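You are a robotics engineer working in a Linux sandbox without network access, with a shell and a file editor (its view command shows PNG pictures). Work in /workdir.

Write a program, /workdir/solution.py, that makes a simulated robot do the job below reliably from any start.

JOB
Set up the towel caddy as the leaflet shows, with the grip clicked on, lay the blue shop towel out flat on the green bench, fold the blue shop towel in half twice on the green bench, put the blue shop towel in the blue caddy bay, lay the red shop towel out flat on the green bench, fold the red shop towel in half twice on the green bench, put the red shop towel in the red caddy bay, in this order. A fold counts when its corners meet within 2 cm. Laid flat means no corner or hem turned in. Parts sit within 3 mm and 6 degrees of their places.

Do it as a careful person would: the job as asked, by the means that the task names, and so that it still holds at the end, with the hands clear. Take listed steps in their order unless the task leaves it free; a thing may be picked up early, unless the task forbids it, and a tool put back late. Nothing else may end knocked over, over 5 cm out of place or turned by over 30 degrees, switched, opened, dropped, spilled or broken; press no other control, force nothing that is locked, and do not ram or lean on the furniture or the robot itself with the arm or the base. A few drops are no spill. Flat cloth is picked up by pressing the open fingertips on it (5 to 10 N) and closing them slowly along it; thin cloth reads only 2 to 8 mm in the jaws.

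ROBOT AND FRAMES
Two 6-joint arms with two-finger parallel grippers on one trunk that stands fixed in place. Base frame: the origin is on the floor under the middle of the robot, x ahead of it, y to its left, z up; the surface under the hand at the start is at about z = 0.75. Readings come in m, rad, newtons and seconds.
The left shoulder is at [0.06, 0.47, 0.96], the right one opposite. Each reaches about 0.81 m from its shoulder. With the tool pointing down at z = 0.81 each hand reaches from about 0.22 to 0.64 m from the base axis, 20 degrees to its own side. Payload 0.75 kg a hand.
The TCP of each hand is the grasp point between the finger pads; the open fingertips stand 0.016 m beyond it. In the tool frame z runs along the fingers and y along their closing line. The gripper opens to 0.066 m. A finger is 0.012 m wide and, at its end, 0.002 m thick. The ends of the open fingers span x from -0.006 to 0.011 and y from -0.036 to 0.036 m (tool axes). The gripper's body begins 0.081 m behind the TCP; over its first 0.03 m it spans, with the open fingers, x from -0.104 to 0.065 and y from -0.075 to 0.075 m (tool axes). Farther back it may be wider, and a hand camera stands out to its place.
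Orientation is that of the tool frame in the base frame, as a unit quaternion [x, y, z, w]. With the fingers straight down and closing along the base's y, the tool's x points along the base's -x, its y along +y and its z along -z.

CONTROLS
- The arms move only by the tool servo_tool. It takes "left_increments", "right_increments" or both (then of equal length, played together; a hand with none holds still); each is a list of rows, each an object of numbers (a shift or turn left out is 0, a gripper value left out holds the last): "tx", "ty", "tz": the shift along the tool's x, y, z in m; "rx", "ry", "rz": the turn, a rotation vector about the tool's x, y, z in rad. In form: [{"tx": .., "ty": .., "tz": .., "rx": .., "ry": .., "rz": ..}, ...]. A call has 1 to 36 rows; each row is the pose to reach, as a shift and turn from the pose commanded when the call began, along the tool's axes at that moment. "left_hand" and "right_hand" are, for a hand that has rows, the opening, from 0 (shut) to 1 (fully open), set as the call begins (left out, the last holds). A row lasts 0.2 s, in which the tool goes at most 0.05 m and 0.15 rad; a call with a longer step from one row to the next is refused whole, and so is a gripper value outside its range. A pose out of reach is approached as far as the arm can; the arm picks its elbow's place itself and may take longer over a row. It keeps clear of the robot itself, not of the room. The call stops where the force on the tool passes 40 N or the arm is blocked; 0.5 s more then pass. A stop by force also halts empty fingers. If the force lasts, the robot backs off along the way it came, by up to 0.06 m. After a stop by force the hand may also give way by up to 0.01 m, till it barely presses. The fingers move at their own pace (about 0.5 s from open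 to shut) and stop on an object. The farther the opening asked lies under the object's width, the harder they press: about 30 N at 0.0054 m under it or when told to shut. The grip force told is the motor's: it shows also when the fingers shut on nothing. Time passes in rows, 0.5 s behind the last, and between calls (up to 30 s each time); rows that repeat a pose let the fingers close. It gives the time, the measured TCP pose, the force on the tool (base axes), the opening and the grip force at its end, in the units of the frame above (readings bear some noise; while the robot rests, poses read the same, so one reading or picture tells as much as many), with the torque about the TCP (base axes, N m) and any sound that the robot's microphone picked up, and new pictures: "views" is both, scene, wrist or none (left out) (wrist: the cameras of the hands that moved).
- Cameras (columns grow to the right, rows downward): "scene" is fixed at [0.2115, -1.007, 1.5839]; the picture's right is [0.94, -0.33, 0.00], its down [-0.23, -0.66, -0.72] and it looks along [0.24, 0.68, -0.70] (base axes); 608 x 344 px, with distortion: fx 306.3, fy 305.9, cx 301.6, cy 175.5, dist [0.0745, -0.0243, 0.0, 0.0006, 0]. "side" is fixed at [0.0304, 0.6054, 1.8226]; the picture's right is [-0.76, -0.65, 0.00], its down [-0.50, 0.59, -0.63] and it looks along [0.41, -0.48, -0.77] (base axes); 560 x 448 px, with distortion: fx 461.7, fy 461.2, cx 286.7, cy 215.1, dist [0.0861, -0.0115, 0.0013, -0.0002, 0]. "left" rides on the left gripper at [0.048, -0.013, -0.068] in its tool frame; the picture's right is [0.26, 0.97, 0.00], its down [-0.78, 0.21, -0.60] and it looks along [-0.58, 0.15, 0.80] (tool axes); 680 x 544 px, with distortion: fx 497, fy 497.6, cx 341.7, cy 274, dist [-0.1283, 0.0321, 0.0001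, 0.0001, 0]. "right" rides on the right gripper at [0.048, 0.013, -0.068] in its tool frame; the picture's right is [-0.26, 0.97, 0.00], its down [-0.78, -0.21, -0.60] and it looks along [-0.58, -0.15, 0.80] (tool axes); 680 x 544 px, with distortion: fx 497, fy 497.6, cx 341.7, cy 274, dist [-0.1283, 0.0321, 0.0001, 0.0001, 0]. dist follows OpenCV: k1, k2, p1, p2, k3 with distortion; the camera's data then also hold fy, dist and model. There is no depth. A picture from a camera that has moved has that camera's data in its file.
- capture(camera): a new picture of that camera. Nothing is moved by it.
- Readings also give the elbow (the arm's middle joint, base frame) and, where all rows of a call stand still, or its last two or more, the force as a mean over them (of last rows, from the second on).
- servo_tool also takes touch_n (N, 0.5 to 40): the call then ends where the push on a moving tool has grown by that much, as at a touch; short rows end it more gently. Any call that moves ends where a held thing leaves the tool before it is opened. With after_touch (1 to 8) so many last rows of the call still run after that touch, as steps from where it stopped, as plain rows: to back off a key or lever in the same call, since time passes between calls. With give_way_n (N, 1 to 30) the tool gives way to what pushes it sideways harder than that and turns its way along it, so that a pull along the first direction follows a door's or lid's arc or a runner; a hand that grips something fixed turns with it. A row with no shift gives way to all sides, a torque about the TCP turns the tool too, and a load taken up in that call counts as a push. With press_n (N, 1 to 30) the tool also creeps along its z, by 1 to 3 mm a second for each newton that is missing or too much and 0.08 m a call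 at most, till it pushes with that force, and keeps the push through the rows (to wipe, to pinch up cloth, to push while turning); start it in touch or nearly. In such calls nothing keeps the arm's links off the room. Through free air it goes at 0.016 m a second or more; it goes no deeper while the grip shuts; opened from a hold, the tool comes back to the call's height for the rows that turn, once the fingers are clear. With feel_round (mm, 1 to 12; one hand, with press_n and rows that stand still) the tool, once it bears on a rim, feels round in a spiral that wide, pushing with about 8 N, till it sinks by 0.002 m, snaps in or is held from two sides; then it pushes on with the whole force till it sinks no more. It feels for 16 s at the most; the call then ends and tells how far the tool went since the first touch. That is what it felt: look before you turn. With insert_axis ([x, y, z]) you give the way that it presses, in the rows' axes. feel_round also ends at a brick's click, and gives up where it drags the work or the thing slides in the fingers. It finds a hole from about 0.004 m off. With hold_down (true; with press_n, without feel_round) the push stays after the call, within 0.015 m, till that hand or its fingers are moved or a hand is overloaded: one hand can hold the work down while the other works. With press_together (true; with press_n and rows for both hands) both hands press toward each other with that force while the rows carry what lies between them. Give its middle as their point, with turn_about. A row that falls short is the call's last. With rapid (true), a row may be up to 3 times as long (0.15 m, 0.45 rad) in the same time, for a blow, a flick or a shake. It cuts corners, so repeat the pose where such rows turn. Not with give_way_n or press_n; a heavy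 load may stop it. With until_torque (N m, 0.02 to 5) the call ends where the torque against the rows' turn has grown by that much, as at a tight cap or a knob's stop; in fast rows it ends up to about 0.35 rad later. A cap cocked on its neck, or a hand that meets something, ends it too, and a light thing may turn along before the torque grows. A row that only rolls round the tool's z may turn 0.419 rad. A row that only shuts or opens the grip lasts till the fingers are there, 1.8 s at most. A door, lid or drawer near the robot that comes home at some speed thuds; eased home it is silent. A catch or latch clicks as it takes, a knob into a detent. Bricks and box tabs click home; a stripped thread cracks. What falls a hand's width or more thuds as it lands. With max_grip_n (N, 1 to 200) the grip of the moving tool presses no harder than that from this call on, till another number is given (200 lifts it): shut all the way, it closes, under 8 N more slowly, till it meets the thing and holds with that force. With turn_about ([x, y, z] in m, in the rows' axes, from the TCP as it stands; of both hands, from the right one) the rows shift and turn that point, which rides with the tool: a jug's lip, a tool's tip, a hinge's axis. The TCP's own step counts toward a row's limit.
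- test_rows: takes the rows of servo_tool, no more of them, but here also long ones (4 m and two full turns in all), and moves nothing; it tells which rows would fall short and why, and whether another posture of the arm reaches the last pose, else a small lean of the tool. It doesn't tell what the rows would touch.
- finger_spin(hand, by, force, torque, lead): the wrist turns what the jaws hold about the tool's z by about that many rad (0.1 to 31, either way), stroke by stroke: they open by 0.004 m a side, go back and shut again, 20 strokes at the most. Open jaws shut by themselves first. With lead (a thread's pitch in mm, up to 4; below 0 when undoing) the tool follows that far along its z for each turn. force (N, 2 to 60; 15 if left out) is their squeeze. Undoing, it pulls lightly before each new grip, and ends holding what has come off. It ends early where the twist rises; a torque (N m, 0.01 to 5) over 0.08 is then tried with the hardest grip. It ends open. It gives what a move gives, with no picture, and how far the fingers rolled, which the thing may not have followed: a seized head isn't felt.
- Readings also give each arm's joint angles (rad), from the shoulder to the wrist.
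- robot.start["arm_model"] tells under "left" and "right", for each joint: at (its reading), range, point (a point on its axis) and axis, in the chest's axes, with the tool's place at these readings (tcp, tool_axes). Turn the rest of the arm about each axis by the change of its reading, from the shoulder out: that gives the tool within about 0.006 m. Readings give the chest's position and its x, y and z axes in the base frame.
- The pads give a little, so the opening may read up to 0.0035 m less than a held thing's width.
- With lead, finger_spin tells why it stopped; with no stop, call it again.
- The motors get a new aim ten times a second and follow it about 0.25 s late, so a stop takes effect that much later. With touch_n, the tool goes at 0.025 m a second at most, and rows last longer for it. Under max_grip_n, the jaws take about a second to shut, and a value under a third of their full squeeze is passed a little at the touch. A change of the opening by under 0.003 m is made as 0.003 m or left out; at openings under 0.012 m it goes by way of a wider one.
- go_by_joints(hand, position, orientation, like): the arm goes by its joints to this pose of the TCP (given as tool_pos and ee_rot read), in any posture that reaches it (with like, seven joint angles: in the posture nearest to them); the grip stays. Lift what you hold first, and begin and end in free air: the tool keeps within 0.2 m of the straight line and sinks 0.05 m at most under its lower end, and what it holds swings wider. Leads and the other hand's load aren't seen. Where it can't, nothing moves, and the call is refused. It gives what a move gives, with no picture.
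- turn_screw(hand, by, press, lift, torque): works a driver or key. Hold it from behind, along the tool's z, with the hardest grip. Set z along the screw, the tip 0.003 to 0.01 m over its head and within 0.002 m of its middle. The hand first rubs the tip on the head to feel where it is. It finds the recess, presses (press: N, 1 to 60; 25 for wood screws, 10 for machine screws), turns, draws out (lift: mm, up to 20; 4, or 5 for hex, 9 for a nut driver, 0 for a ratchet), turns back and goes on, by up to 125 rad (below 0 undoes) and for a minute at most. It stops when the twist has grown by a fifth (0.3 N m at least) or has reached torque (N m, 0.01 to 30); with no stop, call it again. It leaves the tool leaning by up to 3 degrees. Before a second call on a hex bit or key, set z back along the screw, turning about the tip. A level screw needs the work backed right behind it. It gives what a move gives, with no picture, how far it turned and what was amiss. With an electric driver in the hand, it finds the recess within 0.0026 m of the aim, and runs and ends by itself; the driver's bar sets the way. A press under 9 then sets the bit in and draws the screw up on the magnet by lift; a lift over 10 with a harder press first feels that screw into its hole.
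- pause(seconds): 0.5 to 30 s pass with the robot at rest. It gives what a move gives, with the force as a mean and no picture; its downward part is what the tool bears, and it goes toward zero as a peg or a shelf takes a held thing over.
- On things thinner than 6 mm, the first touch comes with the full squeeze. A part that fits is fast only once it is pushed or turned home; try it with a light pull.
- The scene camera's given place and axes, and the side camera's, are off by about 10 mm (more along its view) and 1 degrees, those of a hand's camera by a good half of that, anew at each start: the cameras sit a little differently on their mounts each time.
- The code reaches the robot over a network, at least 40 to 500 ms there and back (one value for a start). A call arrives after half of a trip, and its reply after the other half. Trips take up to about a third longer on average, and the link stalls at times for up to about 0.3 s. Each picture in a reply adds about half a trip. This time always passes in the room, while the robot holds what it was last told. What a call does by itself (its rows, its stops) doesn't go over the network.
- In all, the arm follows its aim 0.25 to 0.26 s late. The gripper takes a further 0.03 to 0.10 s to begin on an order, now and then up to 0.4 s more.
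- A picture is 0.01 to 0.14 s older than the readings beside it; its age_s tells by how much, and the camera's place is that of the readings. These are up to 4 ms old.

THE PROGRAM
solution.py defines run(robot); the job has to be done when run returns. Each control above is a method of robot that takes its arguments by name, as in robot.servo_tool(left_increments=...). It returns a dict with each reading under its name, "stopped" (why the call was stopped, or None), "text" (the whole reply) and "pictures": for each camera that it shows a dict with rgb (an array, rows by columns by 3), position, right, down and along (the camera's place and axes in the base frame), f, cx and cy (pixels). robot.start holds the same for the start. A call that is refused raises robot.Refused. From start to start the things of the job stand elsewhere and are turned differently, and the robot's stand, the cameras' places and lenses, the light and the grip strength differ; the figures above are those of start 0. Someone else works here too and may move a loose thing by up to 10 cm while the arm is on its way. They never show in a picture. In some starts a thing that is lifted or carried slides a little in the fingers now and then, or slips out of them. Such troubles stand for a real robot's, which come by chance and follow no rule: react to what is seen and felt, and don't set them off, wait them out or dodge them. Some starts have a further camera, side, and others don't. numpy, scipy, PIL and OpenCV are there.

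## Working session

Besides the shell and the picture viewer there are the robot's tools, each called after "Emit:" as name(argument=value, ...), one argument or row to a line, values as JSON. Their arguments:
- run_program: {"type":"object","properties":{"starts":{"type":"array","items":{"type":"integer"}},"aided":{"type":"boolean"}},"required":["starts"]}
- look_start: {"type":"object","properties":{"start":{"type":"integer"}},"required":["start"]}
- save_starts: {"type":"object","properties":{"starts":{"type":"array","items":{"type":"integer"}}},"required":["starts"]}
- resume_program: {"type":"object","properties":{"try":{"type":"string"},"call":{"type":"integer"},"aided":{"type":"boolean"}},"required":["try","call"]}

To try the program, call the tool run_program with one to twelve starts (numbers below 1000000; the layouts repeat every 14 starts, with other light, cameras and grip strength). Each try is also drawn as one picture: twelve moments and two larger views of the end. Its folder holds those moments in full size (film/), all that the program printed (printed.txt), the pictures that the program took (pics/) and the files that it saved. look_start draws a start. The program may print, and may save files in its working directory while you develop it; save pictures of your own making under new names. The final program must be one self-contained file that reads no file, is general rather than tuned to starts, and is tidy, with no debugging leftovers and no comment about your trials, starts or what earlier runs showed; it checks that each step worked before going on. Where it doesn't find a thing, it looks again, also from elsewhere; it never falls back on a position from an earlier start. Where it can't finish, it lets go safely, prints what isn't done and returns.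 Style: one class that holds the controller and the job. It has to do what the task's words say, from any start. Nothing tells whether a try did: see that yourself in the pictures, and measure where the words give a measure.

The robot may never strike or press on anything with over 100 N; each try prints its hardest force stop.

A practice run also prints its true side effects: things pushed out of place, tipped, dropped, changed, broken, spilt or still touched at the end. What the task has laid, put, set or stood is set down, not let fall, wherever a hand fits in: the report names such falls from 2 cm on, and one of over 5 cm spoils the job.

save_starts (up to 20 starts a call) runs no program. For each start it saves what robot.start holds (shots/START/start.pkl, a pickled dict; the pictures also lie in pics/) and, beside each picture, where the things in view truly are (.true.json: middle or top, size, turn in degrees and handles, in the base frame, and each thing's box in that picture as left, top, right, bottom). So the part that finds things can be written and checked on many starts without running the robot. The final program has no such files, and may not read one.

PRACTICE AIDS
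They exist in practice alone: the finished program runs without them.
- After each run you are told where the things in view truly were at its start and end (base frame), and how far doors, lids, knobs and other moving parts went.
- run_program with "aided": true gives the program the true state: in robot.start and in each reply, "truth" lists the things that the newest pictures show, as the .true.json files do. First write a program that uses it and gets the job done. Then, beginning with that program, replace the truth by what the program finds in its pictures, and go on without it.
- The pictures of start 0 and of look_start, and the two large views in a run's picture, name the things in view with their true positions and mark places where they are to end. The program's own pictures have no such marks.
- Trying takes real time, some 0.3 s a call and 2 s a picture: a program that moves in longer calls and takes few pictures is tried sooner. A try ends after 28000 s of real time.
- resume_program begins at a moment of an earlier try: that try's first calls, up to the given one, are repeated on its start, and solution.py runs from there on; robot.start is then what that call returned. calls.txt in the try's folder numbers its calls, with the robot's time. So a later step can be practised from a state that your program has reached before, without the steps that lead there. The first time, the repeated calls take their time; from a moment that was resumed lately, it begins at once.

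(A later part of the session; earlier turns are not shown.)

Emit:
run_program(
  starts=[233,234,235,236,237,238,239,240,241,242,243,244],
  aided=true,
)

```text
start 233: the program ran to its end; ended at 624 s after 436 calls; force stops 0; side effects: none; picture: runs/079_start233/film.png
truly, at the start (base frame, m): towel caddy middle [0.417, -0.402, 0.772], turned -100.0 degrees; caddy divider middle [0.604, -0.435, 0.792], turned -100.0 degrees; blue name clip middle [0.281, -0.378, 0.776], turned -100.0 degrees; red name clip middle [0.375, -0.395, 0.776], turned -100.0 degrees; divider grip middle [0.466, -0.411, 0.769], turned -100.0 degrees; blue shop towel middle [0.296, 0.231, 0.768], its own corners [[0.32, 0.31, 0.751], [0.263, 0.245, 0.751], [0.245, 0.111, 0.751], [0.38, 0.222, 0.751]], 24% lying open; green bench top [0.52, -0.05, 0.75], turned -90.0 degrees; blue caddy bay top [0.318, -0.385, 0.756], turned -100.0 degrees; red shop towel middle [0.499, 0.257, 0.767], its own corners [[0.396, 0.221, 0.752], [0.456, 0.223, 0.751], [0.594, 0.3, 0.751], [0.478, 0.359, 0.751]], 28% lying open; red caddy bay top [0.509, -0.418, 0.756], turned -100.0 degrees
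truly, at the end (base frame, m): towel caddy middle [0.415, -0.402, 0.772], turned -100.0 degrees; caddy divider middle [0.416, -0.402, 0.792], turned -100.0 degrees; blue name clip middle [0.215, -0.365, 0.785], turned -100.0 degrees; red name clip middle [0.616, -0.437, 0.785], turned -100.0 degrees; divider grip middle [0.416, -0.402, 0.829], turned -100.0 degrees; blue shop towel middle [0.33, -0.356, 0.762], its own corners [[0.279, -0.282, 0.758], [0.285, -0.283, 0.768], [0.266, -0.293, 0.772], [0.277, -0.287, 0.757]], 27% lying open; green bench top [0.52, -0.05, 0.75], turned -90.0 degrees; blue caddy bay top [0.317, -0.384, 0.756], turned -100.0 degrees; red shop towel middle [0.499, 0.257, 0.767], its own corners [[0.396, 0.221, 0.752], [0.456, 0.223, 0.751], [0.594, 0.3, 0.751], [0.478, 0.359, 0.751]], 28% lying open; red caddy bay top [0.508, -0.418, 0.756], turned -100.0 degrees; mug middle [0.39, -0.77, 0.972], turned -120.0 degrees; mug middle [0.57, -0.75, 0.972], turned -160.0 degrees
Not done: the corners of the blue towel do not meet within 2 cm.

start 234: the program ran to its end; ended at 834 s after 438 calls; force stops 1, the hardest at 40 N; side effects: none; picture: runs/079_start234/film.png
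truly, at the start (base frame, m): towel caddy middle [0.414, -0.405, 0.772], turned -104.0 degrees; caddy divider middle [0.599, -0.45, 0.792], turned -104.0 degrees; blue name clip middle [0.28, -0.373, 0.776], turned -104.0 degrees; red name clip middle [0.374, -0.396, 0.776], turned -104.0 degrees; divider grip middle [0.463, -0.417, 0.769], turned -104.0 degrees; blue shop towel middle [0.297, 0.231, 0.768], its own corners [[0.32, 0.31, 0.751], [0.263, 0.245, 0.751], [0.245, 0.111, 0.751], [0.38, 0.222, 0.751]], 24% lying open; green bench top [0.52, -0.05, 0.75], turned -90.0 degrees; blue caddy bay top [0.317, -0.382, 0.756], turned -104.0 degrees; red shop towel middle [0.499, 0.257, 0.767], its own corners [[0.396, 0.22, 0.752], [0.456, 0.223, 0.751], [0.594, 0.3, 0.751], [0.478, 0.359, 0.751]], 28% lying open; red caddy bay top [0.506, -0.427, 0.756], turned -104.0 degrees; towel caddy leaflet middle [0.759, -0.38, 0.883], turned -90.0 degrees
truly, at the end (base frame, m): towel caddy middle [0.412, -0.406, 0.772], turned -104.0 degrees; caddy divider middle [0.413, -0.406, 0.792], turned -104.0 degrees; blue name clip middle [0.215, -0.359, 0.785], turned -104.0 degrees; red name clip middle [0.61, -0.454, 0.785], turned -104.0 degrees; divider grip middle [0.413, -0.406, 0.829], turned -104.0 degrees; blue shop towel middle [0.322, -0.378, 0.76], its own corners [[0.265, -0.309, 0.758], [0.284, -0.291, 0.757], [0.269, -0.3, 0.759], [0.269, -0.308, 0.757]], 27% lying open; green bench top [0.52, -0.05, 0.75], turned -90.0 degrees; blue caddy bay top [0.315, -0.382, 0.756], turned -104.0 degrees; red shop towel middle [0.499, 0.257, 0.767], its own corners [[0.396, 0.22, 0.752], [0.456, 0.223, 0.751], [0.594, 0.3, 0.751], [0.478, 0.359, 0.751]], 28% lying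 open; red caddy bay top [0.504, -0.428, 0.756], turned -104.0 degrees; mug middle [0.39, -0.77, 0.972], turned -120.0 degrees; mug middle [0.57, -0.75, 0.972], turned -160.0 degrees

start 235: the program ran to its end; ended at 709 s after 453 calls; force stops 1, the hardest at 40 N; side effects: none; picture: runs/079_start235/film.png
truly, at the start (base frame, m): towel caddy middle [0.396, -0.402, 0.772], turned -87.0 degrees; caddy divider middle [0.586, -0.393, 0.792], turned -87.0 degrees; blue name clip middle [0.258, -0.408, 0.776], turned -87.0 degrees; red name clip middle [0.354, -0.404, 0.776], turned -87.0 degrees; divider grip middle [0.446, -0.399, 0.769], turned -87.0 degrees; blue shop towel middle [0.296, 0.231, 0.768], its own corners [[0.32, 0.31, 0.751], [0.263, 0.245, 0.751], [0.245, 0.111, 0.751], [0.38, 0.222, 0.751]], 24% lying open; green bench top [0.52, -0.05, 0.75], turned -90.0 degrees; blue caddy bay top [0.296, -0.406, 0.756], turned -87.0 degrees; red shop towel middle [0.499, 0.257, 0.767], its own corners [[0.396, 0.221, 0.752], [0.456, 0.223, 0.751], [0.594, 0.3, 0.751], [0.478, 0.359, 0.751]], 28% lying open; red caddy bay top [0.49, -0.398, 0.756], turned -87.0 degrees
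truly, at the end (base frame, m): towel caddy middle [0.396, -0.402, 0.772], turned -87.0 degrees; caddy divider middle [0.397, -0.403, 0.792], turned -87.0 degrees; blue name clip middle [0.194, -0.41, 0.785], turned -87.0 degrees; red name clip middle [0.599, -0.393, 0.785], turned -87.0 degrees; divider grip middle [0.397, -0.403, 0.829], turned -87.0 degrees; blue shop towel middle [0.304, -0.394, 0.76], its own corners [[0.234, -0.34, 0.759], [0.24, -0.322, 0.757], [0.228, -0.333, 0.757], [0.236, -0.34, 0.757]], 27% lying open; green bench top [0.52, -0.05, 0.75], turned -90.0 degrees; blue caddy bay top [0.296, -0.407, 0.756], turned -87.0 degrees; red shop towel middle [0.499, 0.257, 0.767], its own corners [[0.396, 0.221, 0.752], [0.456, 0.223, 0.751], [0.594, 0.3, 0.751], [0.478, 0.359, 0.751]], 28% lying open; red caddy bay top [0.49, -0.398, 0.756], turned -87.0 degrees; mug middle [0.39, -0.77, 0.972], turned -120.0 degrees; mug middle [0.57, -0.75, 0.972], turned -160.0 degrees
Not done: the corners of the blue towel do not meet within 2 cm.

start 236: the program ran to its end; ended at 781 s after 532 calls; force stops 0; side effects: none; picture: runs/079_start236/film.png
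truly, at the start (base frame, m): towel caddy middle [0.406, -0.404, 0.772], turned -95.0 degrees; caddy divider middle [0.595, -0.419, 0.792], turned -95.0 degrees; blue name clip middle [0.268, -0.393, 0.776], turned -95.0 degrees; red name clip middle [0.364, -0.401, 0.776], turned -95.0 degrees; divider grip middle [0.456, -0.408, 0.769], turned -95.0 degrees; blue shop towel middle [0.296, 0.231, 0.768], its own corners [[0.32, 0.31, 0.751], [0.263, 0.245, 0.751], [0.245, 0.111, 0.751], [0.38, 0.222, 0.751]], 24% lying open; green bench top [0.52, -0.05, 0.75], turned -90.0 degrees; blue caddy bay top [0.306, -0.396, 0.756], turned -95.0 degrees; red shop towel middle [0.499, 0.257, 0.767], its own corners [[0.396, 0.221, 0.752], [0.456, 0.223, 0.751], [0.594, 0.3, 0.751], [0.478, 0.359, 0.751]], 28% lying open; red caddy bay top [0.5, -0.411, 0.756], turned -95.0 degrees; mug middle [0.39, -0.77, 0.972], turned -120.0 degrees; towel caddy leaflet middle [0.754, -0.357, 0.883], turned -91.0 degrees; mug middle [0.57, -0.75, 0.972], turned -160.0 degrees
truly, at the end (base frame, m): towel caddy middle [0.406, -0.403, 0.772], turned -95.0 degrees; caddy divider middle [0.407, -0.402, 0.792], turned -95.0 degrees; blue name clip middle [0.204, -0.385, 0.785], turned -95.0 degrees; red name clip middle [0.608, -0.419, 0.785], turned -95.0 degrees; divider grip middle [0.407, -0.402, 0.829], turned -95.0 degrees; blue shop towel middle [0.308, -0.367, 0.761], its own corners [[0.243, -0.298, 0.76], [0.253, -0.296, 0.76], [0.24, -0.31, 0.766], [0.245, -0.297, 0.759]], 26% lying open; green bench top [0.52, -0.05, 0.75], turned -90.0 degrees; blue caddy bay top [0.306, -0.394, 0.756], turned -95.0 degrees; red shop towel middle [0.499, 0.257, 0.767], its own corners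 [[0.396, 0.221, 0.752], [0.456, 0.223, 0.751], [0.594, 0.3, 0.751], [0.478, 0.359, 0.751]], 28% lying open; red caddy bay top [0.5, -0.41, 0.756], turned -95.0 degrees; mug middle [0.39, -0.77, 0.972], turned -120.0 degrees; mug middle [0.57, -0.75, 0.972], turned -160.0 degrees
Not done: the corners of the blue towel do not meet within 2 cm.

start 237: the program ran to its end; ended at 701 s after 446 calls; force stops 2, the hardest at 40 N; side effects: none; picture: runs/079_start237/film.png
truly, at the start (base frame, m): towel caddy middle [0.405, -0.38, 0.772], turned -97.0 degrees; caddy divider middle [0.594, -0.403, 0.792], turned -97.0 degrees; blue name clip middle [0.268, -0.363, 0.776], turned -97.0 degrees; red name clip middle [0.363, -0.374, 0.776], turned -97.0 degrees; divider grip middle [0.455, -0.386, 0.769], turned -97.0 degrees; blue shop towel middle [0.297, 0.231, 0.768], its own corners [[0.32, 0.31, 0.751], [0.263, 0.245, 0.751], [0.245, 0.111, 0.751], [0.38, 0.222, 0.751]], 24% lying open; green bench top [0.52, -0.05, 0.75], turned -90.0 degrees; blue caddy bay top [0.306, -0.367, 0.756], turned -97.0 degrees; red shop towel middle [0.499, 0.257, 0.767], its own corners [[0.396, 0.22, 0.752], [0.456, 0.223, 0.751], [0.594, 0.3, 0.751], [0.478, 0.359, 0.751]], 28% lying open; red caddy bay top [0.498, -0.391, 0.756], turned -97.0 degrees
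truly, at the end (base frame, m): towel caddy middle [0.403, -0.38, 0.772], turned -97.0 degrees; caddy divider middle [0.403, -0.38, 0.792], turned -97.0 degrees; blue name clip middle [0.202, -0.355, 0.785], turned -97.0 degrees; red name clip middle [0.604, -0.407, 0.785], turned -97.0 degrees; divider grip middle [0.403, -0.38, 0.829], turned -97.0 degrees; blue shop towel middle [0.313, -0.335, 0.762], its own corners [[0.254, -0.269, 0.763], [0.26, -0.267, 0.757], [0.239, -0.273, 0.768], [0.258, -0.268, 0.759]], 25% lying open; green bench top [0.52, -0.05, 0.75], turned -90.0 degrees; blue caddy bay top [0.304, -0.367, 0.756], turned -97.0 degrees; red shop towel middle [0.499, 0.257, 0.767], its own corners [[0.396, 0.22, 0.752], [0.456, 0.223, 0.751], [0.594, 0.3, 0.751], [0.478, 0.359, 0.751]], 28% lying open; red caddy bay top [0.496, -0.392, 0.756], turned -97.0 degrees; mug middle [0.39, -0.77, 0.972], turned -120.0 degrees; mug middle [0.57, -0.75, 0.972], turned -160.0 degrees
Not done: the corners of the blue towel do not meet within 2 cm.

start 238: the program ran to its end; ended at 665 s after 419 calls; force stops 1, the hardest at 40 N; side effects: none; picture: runs/079_start238/film.png
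truly, at the start (base frame, m): towel caddy middle [0.417, -0.388, 0.772], turned -86.0 degrees; caddy divider middle [0.607, -0.374, 0.792], turned -86.0 degrees; blue name clip middle [0.28, -0.398, 0.776], turned -86.0 degrees; red name clip middle [0.375, -0.391, 0.776], turned -86.0 degrees; divider grip middle [0.467, -0.384, 0.769], turned -86.0 degrees; blue shop towel middle [0.297, 0.231, 0.768], its own corners [[0.32, 0.31, 0.751], [0.263, 0.245, 0.751], [0.245, 0.111, 0.751], [0.38, 0.222, 0.751]], 24% lying open; green bench top [0.52, -0.05, 0.75], turned -90.0 degrees; blue caddy bay top [0.318, -0.395, 0.756], turned -86.0 degrees; red shop towel middle [0.499, 0.257, 0.767], its own corners [[0.396, 0.22, 0.752], [0.456, 0.223, 0.751], [0.594, 0.3, 0.751], [0.478, 0.359, 0.751]], 28% lying open; red caddy bay top [0.511, -0.381, 0.756], turned -86.0 degrees; towel caddy leaflet middle [0.759, -0.38, 0.883], turned -90.0 degrees; mug middle [0.39, -0.77, 0.972], turned -120.0 degrees; mug middle [0.57, -0.75, 0.972], turned -160.0 degrees
truly, at the end (base frame, m): towel caddy middle [0.416, -0.389, 0.772], turned -86.0 degrees; caddy divider middle [0.417, -0.389, 0.792], turned -86.0 degrees; blue name clip middle [0.213, -0.402, 0.785], turned -86.0 degrees; red name clip middle [0.619, -0.375, 0.785], turned -86.0 degrees; divider grip middle [0.417, -0.389, 0.829], turned -86.0 degrees; blue shop towel middle [0.323, -0.387, 0.76], its own corners [[0.252, -0.324, 0.762], [0.26, -0.321, 0.761], [0.244, -0.342, 0.767], [0.254, -0.324, 0.759]], 26% lying open; green bench top [0.52, -0.05, 0.75], turned -90.0 degrees; blue caddy bay top [0.316, -0.396, 0.756], turned -86.0 degrees; red shop towel middle [0.499, 0.257, 0.767], its own corners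 [[0.396, 0.22, 0.752], [0.456, 0.223, 0.751], [0.594, 0.3, 0.751], [0.478, 0.359, 0.751]], 28% lying open; red caddy bay top [0.51, -0.382, 0.756], turned -86.0 degrees; mug middle [0.39, -0.77, 0.972], turned -120.0 degrees; mug middle [0.57, -0.75, 0.972], turned -160.0 degrees
Not done: the corners of the blue towel do not meet within 2 cm.

start 239: the program ran to its end; ended at 681 s after 417 calls; force stops 1, the hardest at 40 N; side effects: none; picture: runs/079_start239/film.png
truly, at the start (base frame, m): towel caddy middle [0.417, -0.382, 0.772], turned -82.0 degrees; caddy divider middle [0.605, -0.355, 0.792], turned -82.0 degrees; blue name clip middle [0.28, -0.401, 0.776], turned -82.0 degrees; red name clip middle [0.375, -0.388, 0.776], turned -82.0 degrees; divider grip middle [0.466, -0.375, 0.769], turned -82.0 degrees; blue shop towel middle [0.297, 0.231, 0.768], its own corners [[0.32, 0.31, 0.751], [0.263, 0.245, 0.751], [0.245, 0.111, 0.751], [0.38, 0.222, 0.751]], 24% lying open; blue caddy bay top [0.318, -0.396, 0.756], turned -82.0 degrees; red shop towel middle [0.499, 0.257, 0.767], its own corners [[0.396, 0.22, 0.752], [0.456, 0.223, 0.751], [0.594, 0.3, 0.751], [0.478, 0.359, 0.751]], 28% lying open; red caddy bay top [0.51, -0.369, 0.756], turned -82.0 degrees; towel caddy leaflet middle [0.759, -0.38, 0.883], turned -90.0 degrees
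truly, at the end (base frame, m): towel caddy middle [0.414, -0.382, 0.772], turned -82.0 degrees; caddy divider middle [0.415, -0.382, 0.792], turned -82.0 degrees; blue name clip middle [0.213, -0.41, 0.785], turned -82.0 degrees; red name clip middle [0.616, -0.355, 0.785], turned -82.0 degrees; divider grip middle [0.415, -0.382, 0.829], turned -82.0 degrees; blue shop towel middle [0.309, -0.385, 0.761], its own corners [[0.222, -0.359, 0.758], [0.222, -0.351, 0.758], [0.223, -0.357, 0.767], [0.226, -0.356, 0.757]], 26% lying open; green bench top [0.52, -0.05, 0.75], turned -90.0 degrees; blue caddy bay top [0.315, -0.396, 0.756], turned -82.0 degrees; red shop towel middle [0.499, 0.257, 0.767], its own corners [[0.396, 0.22, 0.752], [0.456, 0.223, 0.751], [0.594, 0.3, 0.751], [0.478, 0.359, 0.751]], 28% lying open; red caddy bay top [0.508, -0.369, 0.756], turned -82.0 degrees; mug middle [0.39, -0.77, 0.972], turned -120.0 degrees; mug middle [0.57, -0.75, 0.972], turned -160.0 degrees

start 240: the program ran to its end; ended at 683 s after 458 calls; force stops 0; side effects: none; picture: runs/079_start240/film.png
truly, at the start (base frame, m): towel caddy middle [0.427, -0.388, 0.772], turned -96.0 degrees; caddy divider middle [0.616, -0.408, 0.792], turned -96.0 degrees; blue name clip middle [0.29, -0.374, 0.776], turned -96.0 degrees; red name clip middle [0.385, -0.384, 0.776], turned -96.0 degrees; divider grip middle [0.477, -0.393, 0.769], turned -96.0 degrees; blue shop towel middle [0.297, 0.231, 0.768], its own corners [[0.32, 0.31, 0.751], [0.263, 0.245, 0.751], [0.245, 0.111, 0.751], [0.38, 0.222, 0.751]], 24% lying open; green bench top [0.52, -0.05, 0.75], turned -90.0 degrees; blue caddy bay top [0.328, -0.378, 0.756], turned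 -96.0 degrees; red shop towel middle [0.499, 0.257, 0.767], its own corners [[0.396, 0.22, 0.752], [0.456, 0.223, 0.751], [0.594, 0.3, 0.751], [0.478, 0.359, 0.751]], 28% lying open; red caddy bay top [0.52, -0.398, 0.756], turned -96.0 degrees; towel caddy leaflet middle [0.759, -0.38, 0.883], turned -90.0 degrees; mug middle [0.39, -0.77, 0.972], turned -120.0 degrees; mug middle [0.57, -0.75, 0.972], turned -160.0 degrees
truly, at the end (base frame, m): towel caddy middle [0.426, -0.388, 0.772], turned -96.0 degrees; caddy divider middle [0.426, -0.388, 0.792], turned -96.0 degrees; blue name clip middle [0.224, -0.368, 0.785], turned -96.0 degrees; red name clip middle [0.627, -0.409, 0.785], turned -96.0 degrees; divider grip middle [0.426, -0.388, 0.829], turned -96.0 degrees; blue shop towel middle [0.333, -0.347, 0.762], its own corners [[0.27, -0.277, 0.758], [0.263, -0.286, 0.758], [0.264, -0.287, 0.765], [0.272, -0.281, 0.757]], 24% lying open; green bench top [0.52, -0.05, 0.75], turned -90.0 degrees; blue caddy bay top [0.326, -0.378, 0.756], turned -96.0 degrees; red shop towel middle [0.499, 0.257, 0.767], its own corners [[0.396, 0.22, 0.752], [0.456, 0.223, 0.751], [0.594, 0.3, 0.751], [0.478, 0.359, 0.751]], 28% lying open; red caddy bay top [0.519, -0.398, 0.756], turned -96.0 degrees; mug middle [0.39, -0.77, 0.972], turned -120.0 degrees; mug middle [0.57, -0.75, 0.972], turned -160.0 degrees
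Not done: the corners of the blue towel do not meet within 2 cm.

start 241: the program ran to its end; ended at 606 s after 419 calls; force stops 0; side effects: none; picture: runs/079_start241/film.png
truly, at the start (base frame, m): towel caddy middle [0.408, -0.375, 0.772], turned -91.0 degrees; caddy divider middle [0.598, -0.376, 0.792], turned -91.0 degrees; blue name clip middle [0.27, -0.373, 0.776], turned -91.0 degrees; red name clip middle [0.366, -0.374, 0.776], turned -91.0 degrees; divider grip middle [0.458, -0.375, 0.769], turned -91.0 degrees; blue shop towel middle [0.297, 0.231, 0.768], its own corners [[0.32, 0.31, 0.751], [0.263, 0.245, 0.751], [0.245, 0.111, 0.751], [0.38, 0.222, 0.751]], 24% lying open; green bench top [0.52, -0.05, 0.75], turned -90.0 degrees; blue caddy bay top [0.308, -0.374, 0.756], turned -91.0 degrees; red shop towel middle [0.499, 0.257, 0.767], its own corners [[0.396, 0.22, 0.752], [0.456, 0.223, 0.751], [0.594, 0.3, 0.751], [0.478, 0.359, 0.751]], 28% lying open; red caddy bay top [0.502, -0.376, 0.756], turned -91.0 degrees; towel caddy leaflet middle [0.735, -0.35, 0.883], turned -91.0 degrees
truly, at the end (base frame, m): towel caddy middle [0.408, -0.376, 0.772], turned -91.0 degrees; caddy divider middle [0.409, -0.376, 0.792], turned -91.0 degrees; blue name clip middle [0.206, -0.375, 0.785], turned -91.0 degrees; red name clip middle [0.612, -0.378, 0.785], turned -91.0 degrees; divider grip middle [0.409, -0.376, 0.829], turned -91.0 degrees; blue shop towel middle [0.315, -0.345, 0.761], its own corners [[0.25, -0.282, 0.762], [0.257, -0.28, 0.757], [0.245, -0.282, 0.773], [0.252, -0.282, 0.76]], 26% lying open; green bench top [0.52, -0.05, 0.75], turned -90.0 degrees; blue caddy bay top [0.308,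 -0.375, 0.756], turned -91.0 degrees; red shop towel middle [0.499, 0.257, 0.767], its own corners [[0.396, 0.22, 0.752], [0.456, 0.223, 0.751], [0.594, 0.3, 0.751], [0.478, 0.359, 0.751]], 28% lying open; red caddy bay top [0.502, -0.377, 0.756], turned -91.0 degrees; mug middle [0.39, -0.77, 0.972], turned -120.0 degrees; mug middle [0.57, -0.75, 0.972], turned -160.0 degrees
Not done: the corners of the blue towel do not meet within 2 cm.

start 242: the program ran to its end; ended at 725 s after 461 calls; force stops 0; side effects: none; picture: runs/079_start242/film.png
truly, at the start (base frame, m): towel caddy middle [0.429, -0.403, 0.772], turned -94.0 degrees; caddy divider middle [0.618, -0.418, 0.792], turned -94.0 degrees; blue name clip middle [0.291, -0.393, 0.776], turned -94.0 degrees; red name clip middle [0.387, -0.4, 0.776], turned -94.0 degrees; divider grip middle [0.479, -0.407, 0.769], turned -94.0 degrees; blue shop towel middle [0.296, 0.231, 0.768], its own corners [[0.32, 0.31, 0.751], [0.263, 0.245, 0.751], [0.245, 0.111, 0.751], [0.38, 0.222, 0.751]], 24% lying open; green bench top [0.52, -0.05, 0.75], turned -90.0 degrees; blue caddy bay top [0.329, -0.396, 0.756], turned -94.0 degrees; red shop towel middle [0.499, 0.257, 0.767], its own corners [[0.396, 0.221, 0.752], [0.456, 0.223, 0.751], [0.594, 0.3, 0.751], [0.478, 0.359, 0.751]], 28% lying open; red caddy bay top [0.523, -0.41, 0.756], turned -94.0 degrees
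truly, at the end (base frame, m): towel caddy middle [0.426, -0.403, 0.772], turned -94.0 degrees; caddy divider middle [0.427, -0.403, 0.792], turned -94.0 degrees; blue name clip middle [0.224, -0.389, 0.785], turned -94.0 degrees; red name clip middle [0.629, -0.418, 0.785], turned -94.0 degrees; divider grip middle [0.427, -0.403, 0.829], turned -95.0 degrees; blue shop towel middle [0.33, -0.384, 0.761], its own corners [[0.261, -0.326, 0.759], [0.261, -0.326, 0.761], [0.257, -0.323, 0.765], [0.266, -0.322, 0.758]], 25% lying open; green bench top [0.52, -0.05, 0.75], turned -90.0 degrees; blue caddy bay top [0.327, -0.396, 0.756], turned -94.0 degrees; red shop towel middle [0.499, 0.257, 0.767], its own corners [[0.396, 0.221, 0.752], [0.456, 0.223, 0.751], [0.594, 0.3, 0.751], [0.478, 0.359, 0.751]], 28% lying open; red caddy bay top [0.52, -0.41, 0.756], turned -94.0 degrees; mug middle [0.39, -0.77, 0.972], turned -120.0 degrees; mug middle [0.57, -0.75, 0.972], turned -160.0 degrees

start 243: the program ran to its end; ended at 659 s after 464 calls; force stops 1, the hardest at 40 N; side effects: none; picture: runs/079_start243/film.png
truly, at the start (base frame, m): towel caddy middle [0.402, -0.376, 0.772], turned -94.0 degrees; caddy divider middle [0.591, -0.388, 0.792], turned -94.0 degrees; blue name clip middle [0.264, -0.368, 0.776], turned -94.0 degrees; red name clip middle [0.36, -0.374, 0.776], turned -94.0 degrees; divider grip middle [0.452, -0.379, 0.769], turned -94.0 degrees; blue shop towel middle [0.296, 0.231, 0.768], its own corners [[0.32, 0.31, 0.751], [0.263, 0.245, 0.751], [0.245, 0.111, 0.751], [0.38, 0.222, 0.751]], 24% lying open; green bench top [0.52, -0.05, 0.75], turned -90.0 degrees; blue caddy bay top [0.302, -0.37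, 0.756], turned -94.0 degrees; red shop towel middle [0.499, 0.257, 0.767], its own corners [[0.396, 0.221, 0.752], [0.456, 0.223, 0.751], [0.594, 0.3, 0.751], [0.478, 0.359, 0.751]], 28% lying open; red caddy bay top [0.496, -0.382, 0.756], turned -94.0 degrees; towel caddy leaflet middle [0.759, -0.38, 0.883], turned -90.0 degrees; mug middle [0.39, -0.77, 0.972], turned -120.0 degrees; mug middle [0.57, -0.75, 0.972], turned -160.0 degrees
truly, at the end (base frame, m): towel caddy middle [0.401, -0.377, 0.772], turned -94.0 degrees; caddy divider middle [0.401, -0.377, 0.792], turned -94.0 degrees; blue name clip middle [0.198, -0.364, 0.785], turned -93.0 degrees; red name clip middle [0.604, -0.39, 0.785], turned -94.0 degrees; divider grip middle [0.401, -0.377, 0.829], turned -94.0 degrees; blue shop towel middle [0.303, -0.361, 0.761], its own corners [[0.232, -0.305, 0.761], [0.245, -0.285, 0.757], [0.234, -0.297, 0.765], [0.234, -0.308, 0.759]], 26% lying open; green bench top [0.52, -0.05, 0.75], turned -90.0 degrees; blue caddy bay top [0.301, -0.37, 0.756], turned -94.0 degrees; red shop towel middle [0.499, 0.257, 0.767], its own corners [[0.396, 0.221, 0.752], [0.456, 0.223, 0.751], [0.594, 0.3, 0.751], [0.478, 0.359, 0.751]], 28% lying open; red caddy bay top [0.494, -0.382, 0.756], turned -94.0 degrees; mug middle [0.39, -0.77, 0.972], turned -120.0 degrees; mug middle [0.57, -0.75, 0.972], turned -160.0 degrees
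Not done: the corners of the blue towel do not meet within 2 cm.

start 244: the program ran to its end; ended at 607 s after 434 calls; force stops 2, the hardest at 40 N; side effects: none; picture: runs/079_start244/film.png
truly, at the start (base frame, m): towel caddy middle [0.406, -0.399, 0.772], turned -89.0 degrees; caddy divider middle [0.596, -0.397, 0.792], turned -89.0 degrees; blue name clip middle [0.268, -0.401, 0.776], turned -89.0 degrees; red name clip middle [0.364, -0.4, 0.776], turned -89.0 degrees; divider grip middle [0.456, -0.399, 0.769], turned -89.0 degrees; blue shop towel middle [0.296, 0.231, 0.768], its own corners [[0.32, 0.31, 0.751], [0.263, 0.245, 0.751], [0.245, 0.111, 0.751], [0.38, 0.222, 0.751]], 24% lying open; green bench top [0.52, -0.05, 0.75], turned -90.0 degrees; blue caddy bay top [0.306, -0.4, 0.756], turned -89.0 degrees; red shop towel middle [0.499, 0.257, 0.767], its own corners [[0.396, 0.221, 0.752], [0.456, 0.223, 0.751], [0.594, 0.3, 0.751], [0.478, 0.359, 0.751]], 28% lying open; red caddy bay top [0.5, -0.398, 0.756], turned -89.0 degrees; towel caddy leaflet middle [0.739, -0.415, 0.883], turned -91.0 degrees; mug middle [0.39, -0.77, 0.972], turned -120.0 degrees
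truly, at the end (base frame, m): towel caddy middle [0.405, -0.399, 0.772], turned -90.0 degrees; caddy divider middle [0.406, -0.399, 0.792], turned -90.0 degrees; blue name clip middle [0.202, -0.401, 0.785], turned -90.0 degrees; red name clip middle [0.608, -0.399, 0.785], turned -90.0 degrees; divider grip middle [0.406, -0.399, 0.829], turned -90.0 degrees; blue shop towel middle [0.303, -0.375, 0.761], its own corners [[0.223, -0.326, 0.765], [0.245, -0.305, 0.757], [0.231, -0.318, 0.766], [0.227, -0.325, 0.762]], 27% lying open; green bench top [0.52, -0.05, 0.75], turned -90.0 degrees; blue caddy bay top [0.305, -0.399, 0.756], turned -90.0 degrees; red shop towel middle [0.499, 0.257, 0.767], its own corners [[0.396, 0.221, 0.752], [0.456, 0.223, 0.751], [0.594, 0.3, 0.751], [0.478, 0.359, 0.751]], 28% lying open; red caddy bay top [0.499, -0.399, 0.756], turned -90.0 degrees; mug middle [0.39, -0.77, 0.972], turned -120.0 degrees; mug middle [0.57, -0.75, 0.972], turned -160.0 degrees
```

```bash
cd /workdir && python3 an9.py 079 2>&1 | cut -c1-260 | head -150
```

```text
233 blueskew0.005,pin0.008 st N001122 f1 4 6 plumb [30,29,14,30] F2 [5,25,12][-1,1,14]z[1,2,1,8] =25 BAY [7,13,-10][-2,-8,17]z[9,11,19,17] =34
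234 blueskew0.003,pin0.014 st N001122 f1 9 1 plumb [35,33,19,33] F2 [5,20,7][-3,-14,-1]z[2,3,1,4] =24 BAY [-3,14,3][5,-13,0]z[7,8,7,11] =25
235 blueskew0.005,pin0.014 st N001122 f1 5 3 plumb [33,30,15,31] F2 [5,23,10][-2,-7,5]z[3,3,1,1] =24 BAY [0,18,3][1,-4,6]z[7,9,7,9] =19
236 blueskew0.003,pin0.008 st N001122 f1 7 6 plumb [28,25,17,34] F2 [6,19,7][0,-13,-5]z[2,3,1,10] =23 BAY [-1,3,-25][1,-9,9]z[9,11,10,17] =34
237 blueskew0.005,pin0.008 st N001122 f1 5 6 plumb [28,27,15,42] F2 [3,18,-2][1,-8,12]z[2,4,1,10] =30 BAY [0,17,-5][4,-5,17]z[7,9,7,14] =32
238 blueskew0.003,pin0.014 st N001122 f1 8 8 plumb [28,27,22,39] F2 [3,12,-10][4,-3,13]z[2,4,2,13] =29 BAY [-1,2,-20][3,-4,11]z[10,11,11,19] =28
239 blueskew0.005,pin0.014 st N001122 f1 8 6 plumb [32,32,33,37] F2 [5,10,6][1,1,3]z[1,2,3,10] =11 BAY [-4,0,-4][4,4,3]z[7,7,8,16] =10
240 blueskew0.003,pin0.008 st N001122 f1 4 5 plumb [32,17,35,37] F2 [20,4,7][-13,3,2]z[2,2,3,8] =24 BAY [5,-8,-10][2,10,9]z[8,10,10,16] =18
241 blueskew0.005,pin0.008 st N001122 f1 5 5 plumb [28,28,16,30] F2 [5,20,9][1,-6,6]z[2,4,1,8] =21 BAY [1,19,3][2,-6,6]z[8,10,7,15] =22
242 blueskew0.003,pin0.014 st N001122 f1 4 6 plumb [28,26,28,34] F2 [5,7,4][2,0,3]z[2,3,4,11] =10 BAY [-4,-4,-5][5,5,10]z[8,9,10,15] =13
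243 blueskew0.005,pin0.014 st N001122 f1 4 5 plumb [28,26,14,29] F2 [5,18,6][0,-10,3]z[2,4,1,9] =21 BAY [4,21,7][2,-10,0]z[9,11,7,16] =23
244 blueskew0.003,pin0.008 st N001122 f1 4 4 plumb [31,30,18,34] F2 [6,17,6][1,-6,8]z[2,4,1,8] =19 BAY [-2,22,7][3,-19,-6]z[11,14,7,15] =33
```

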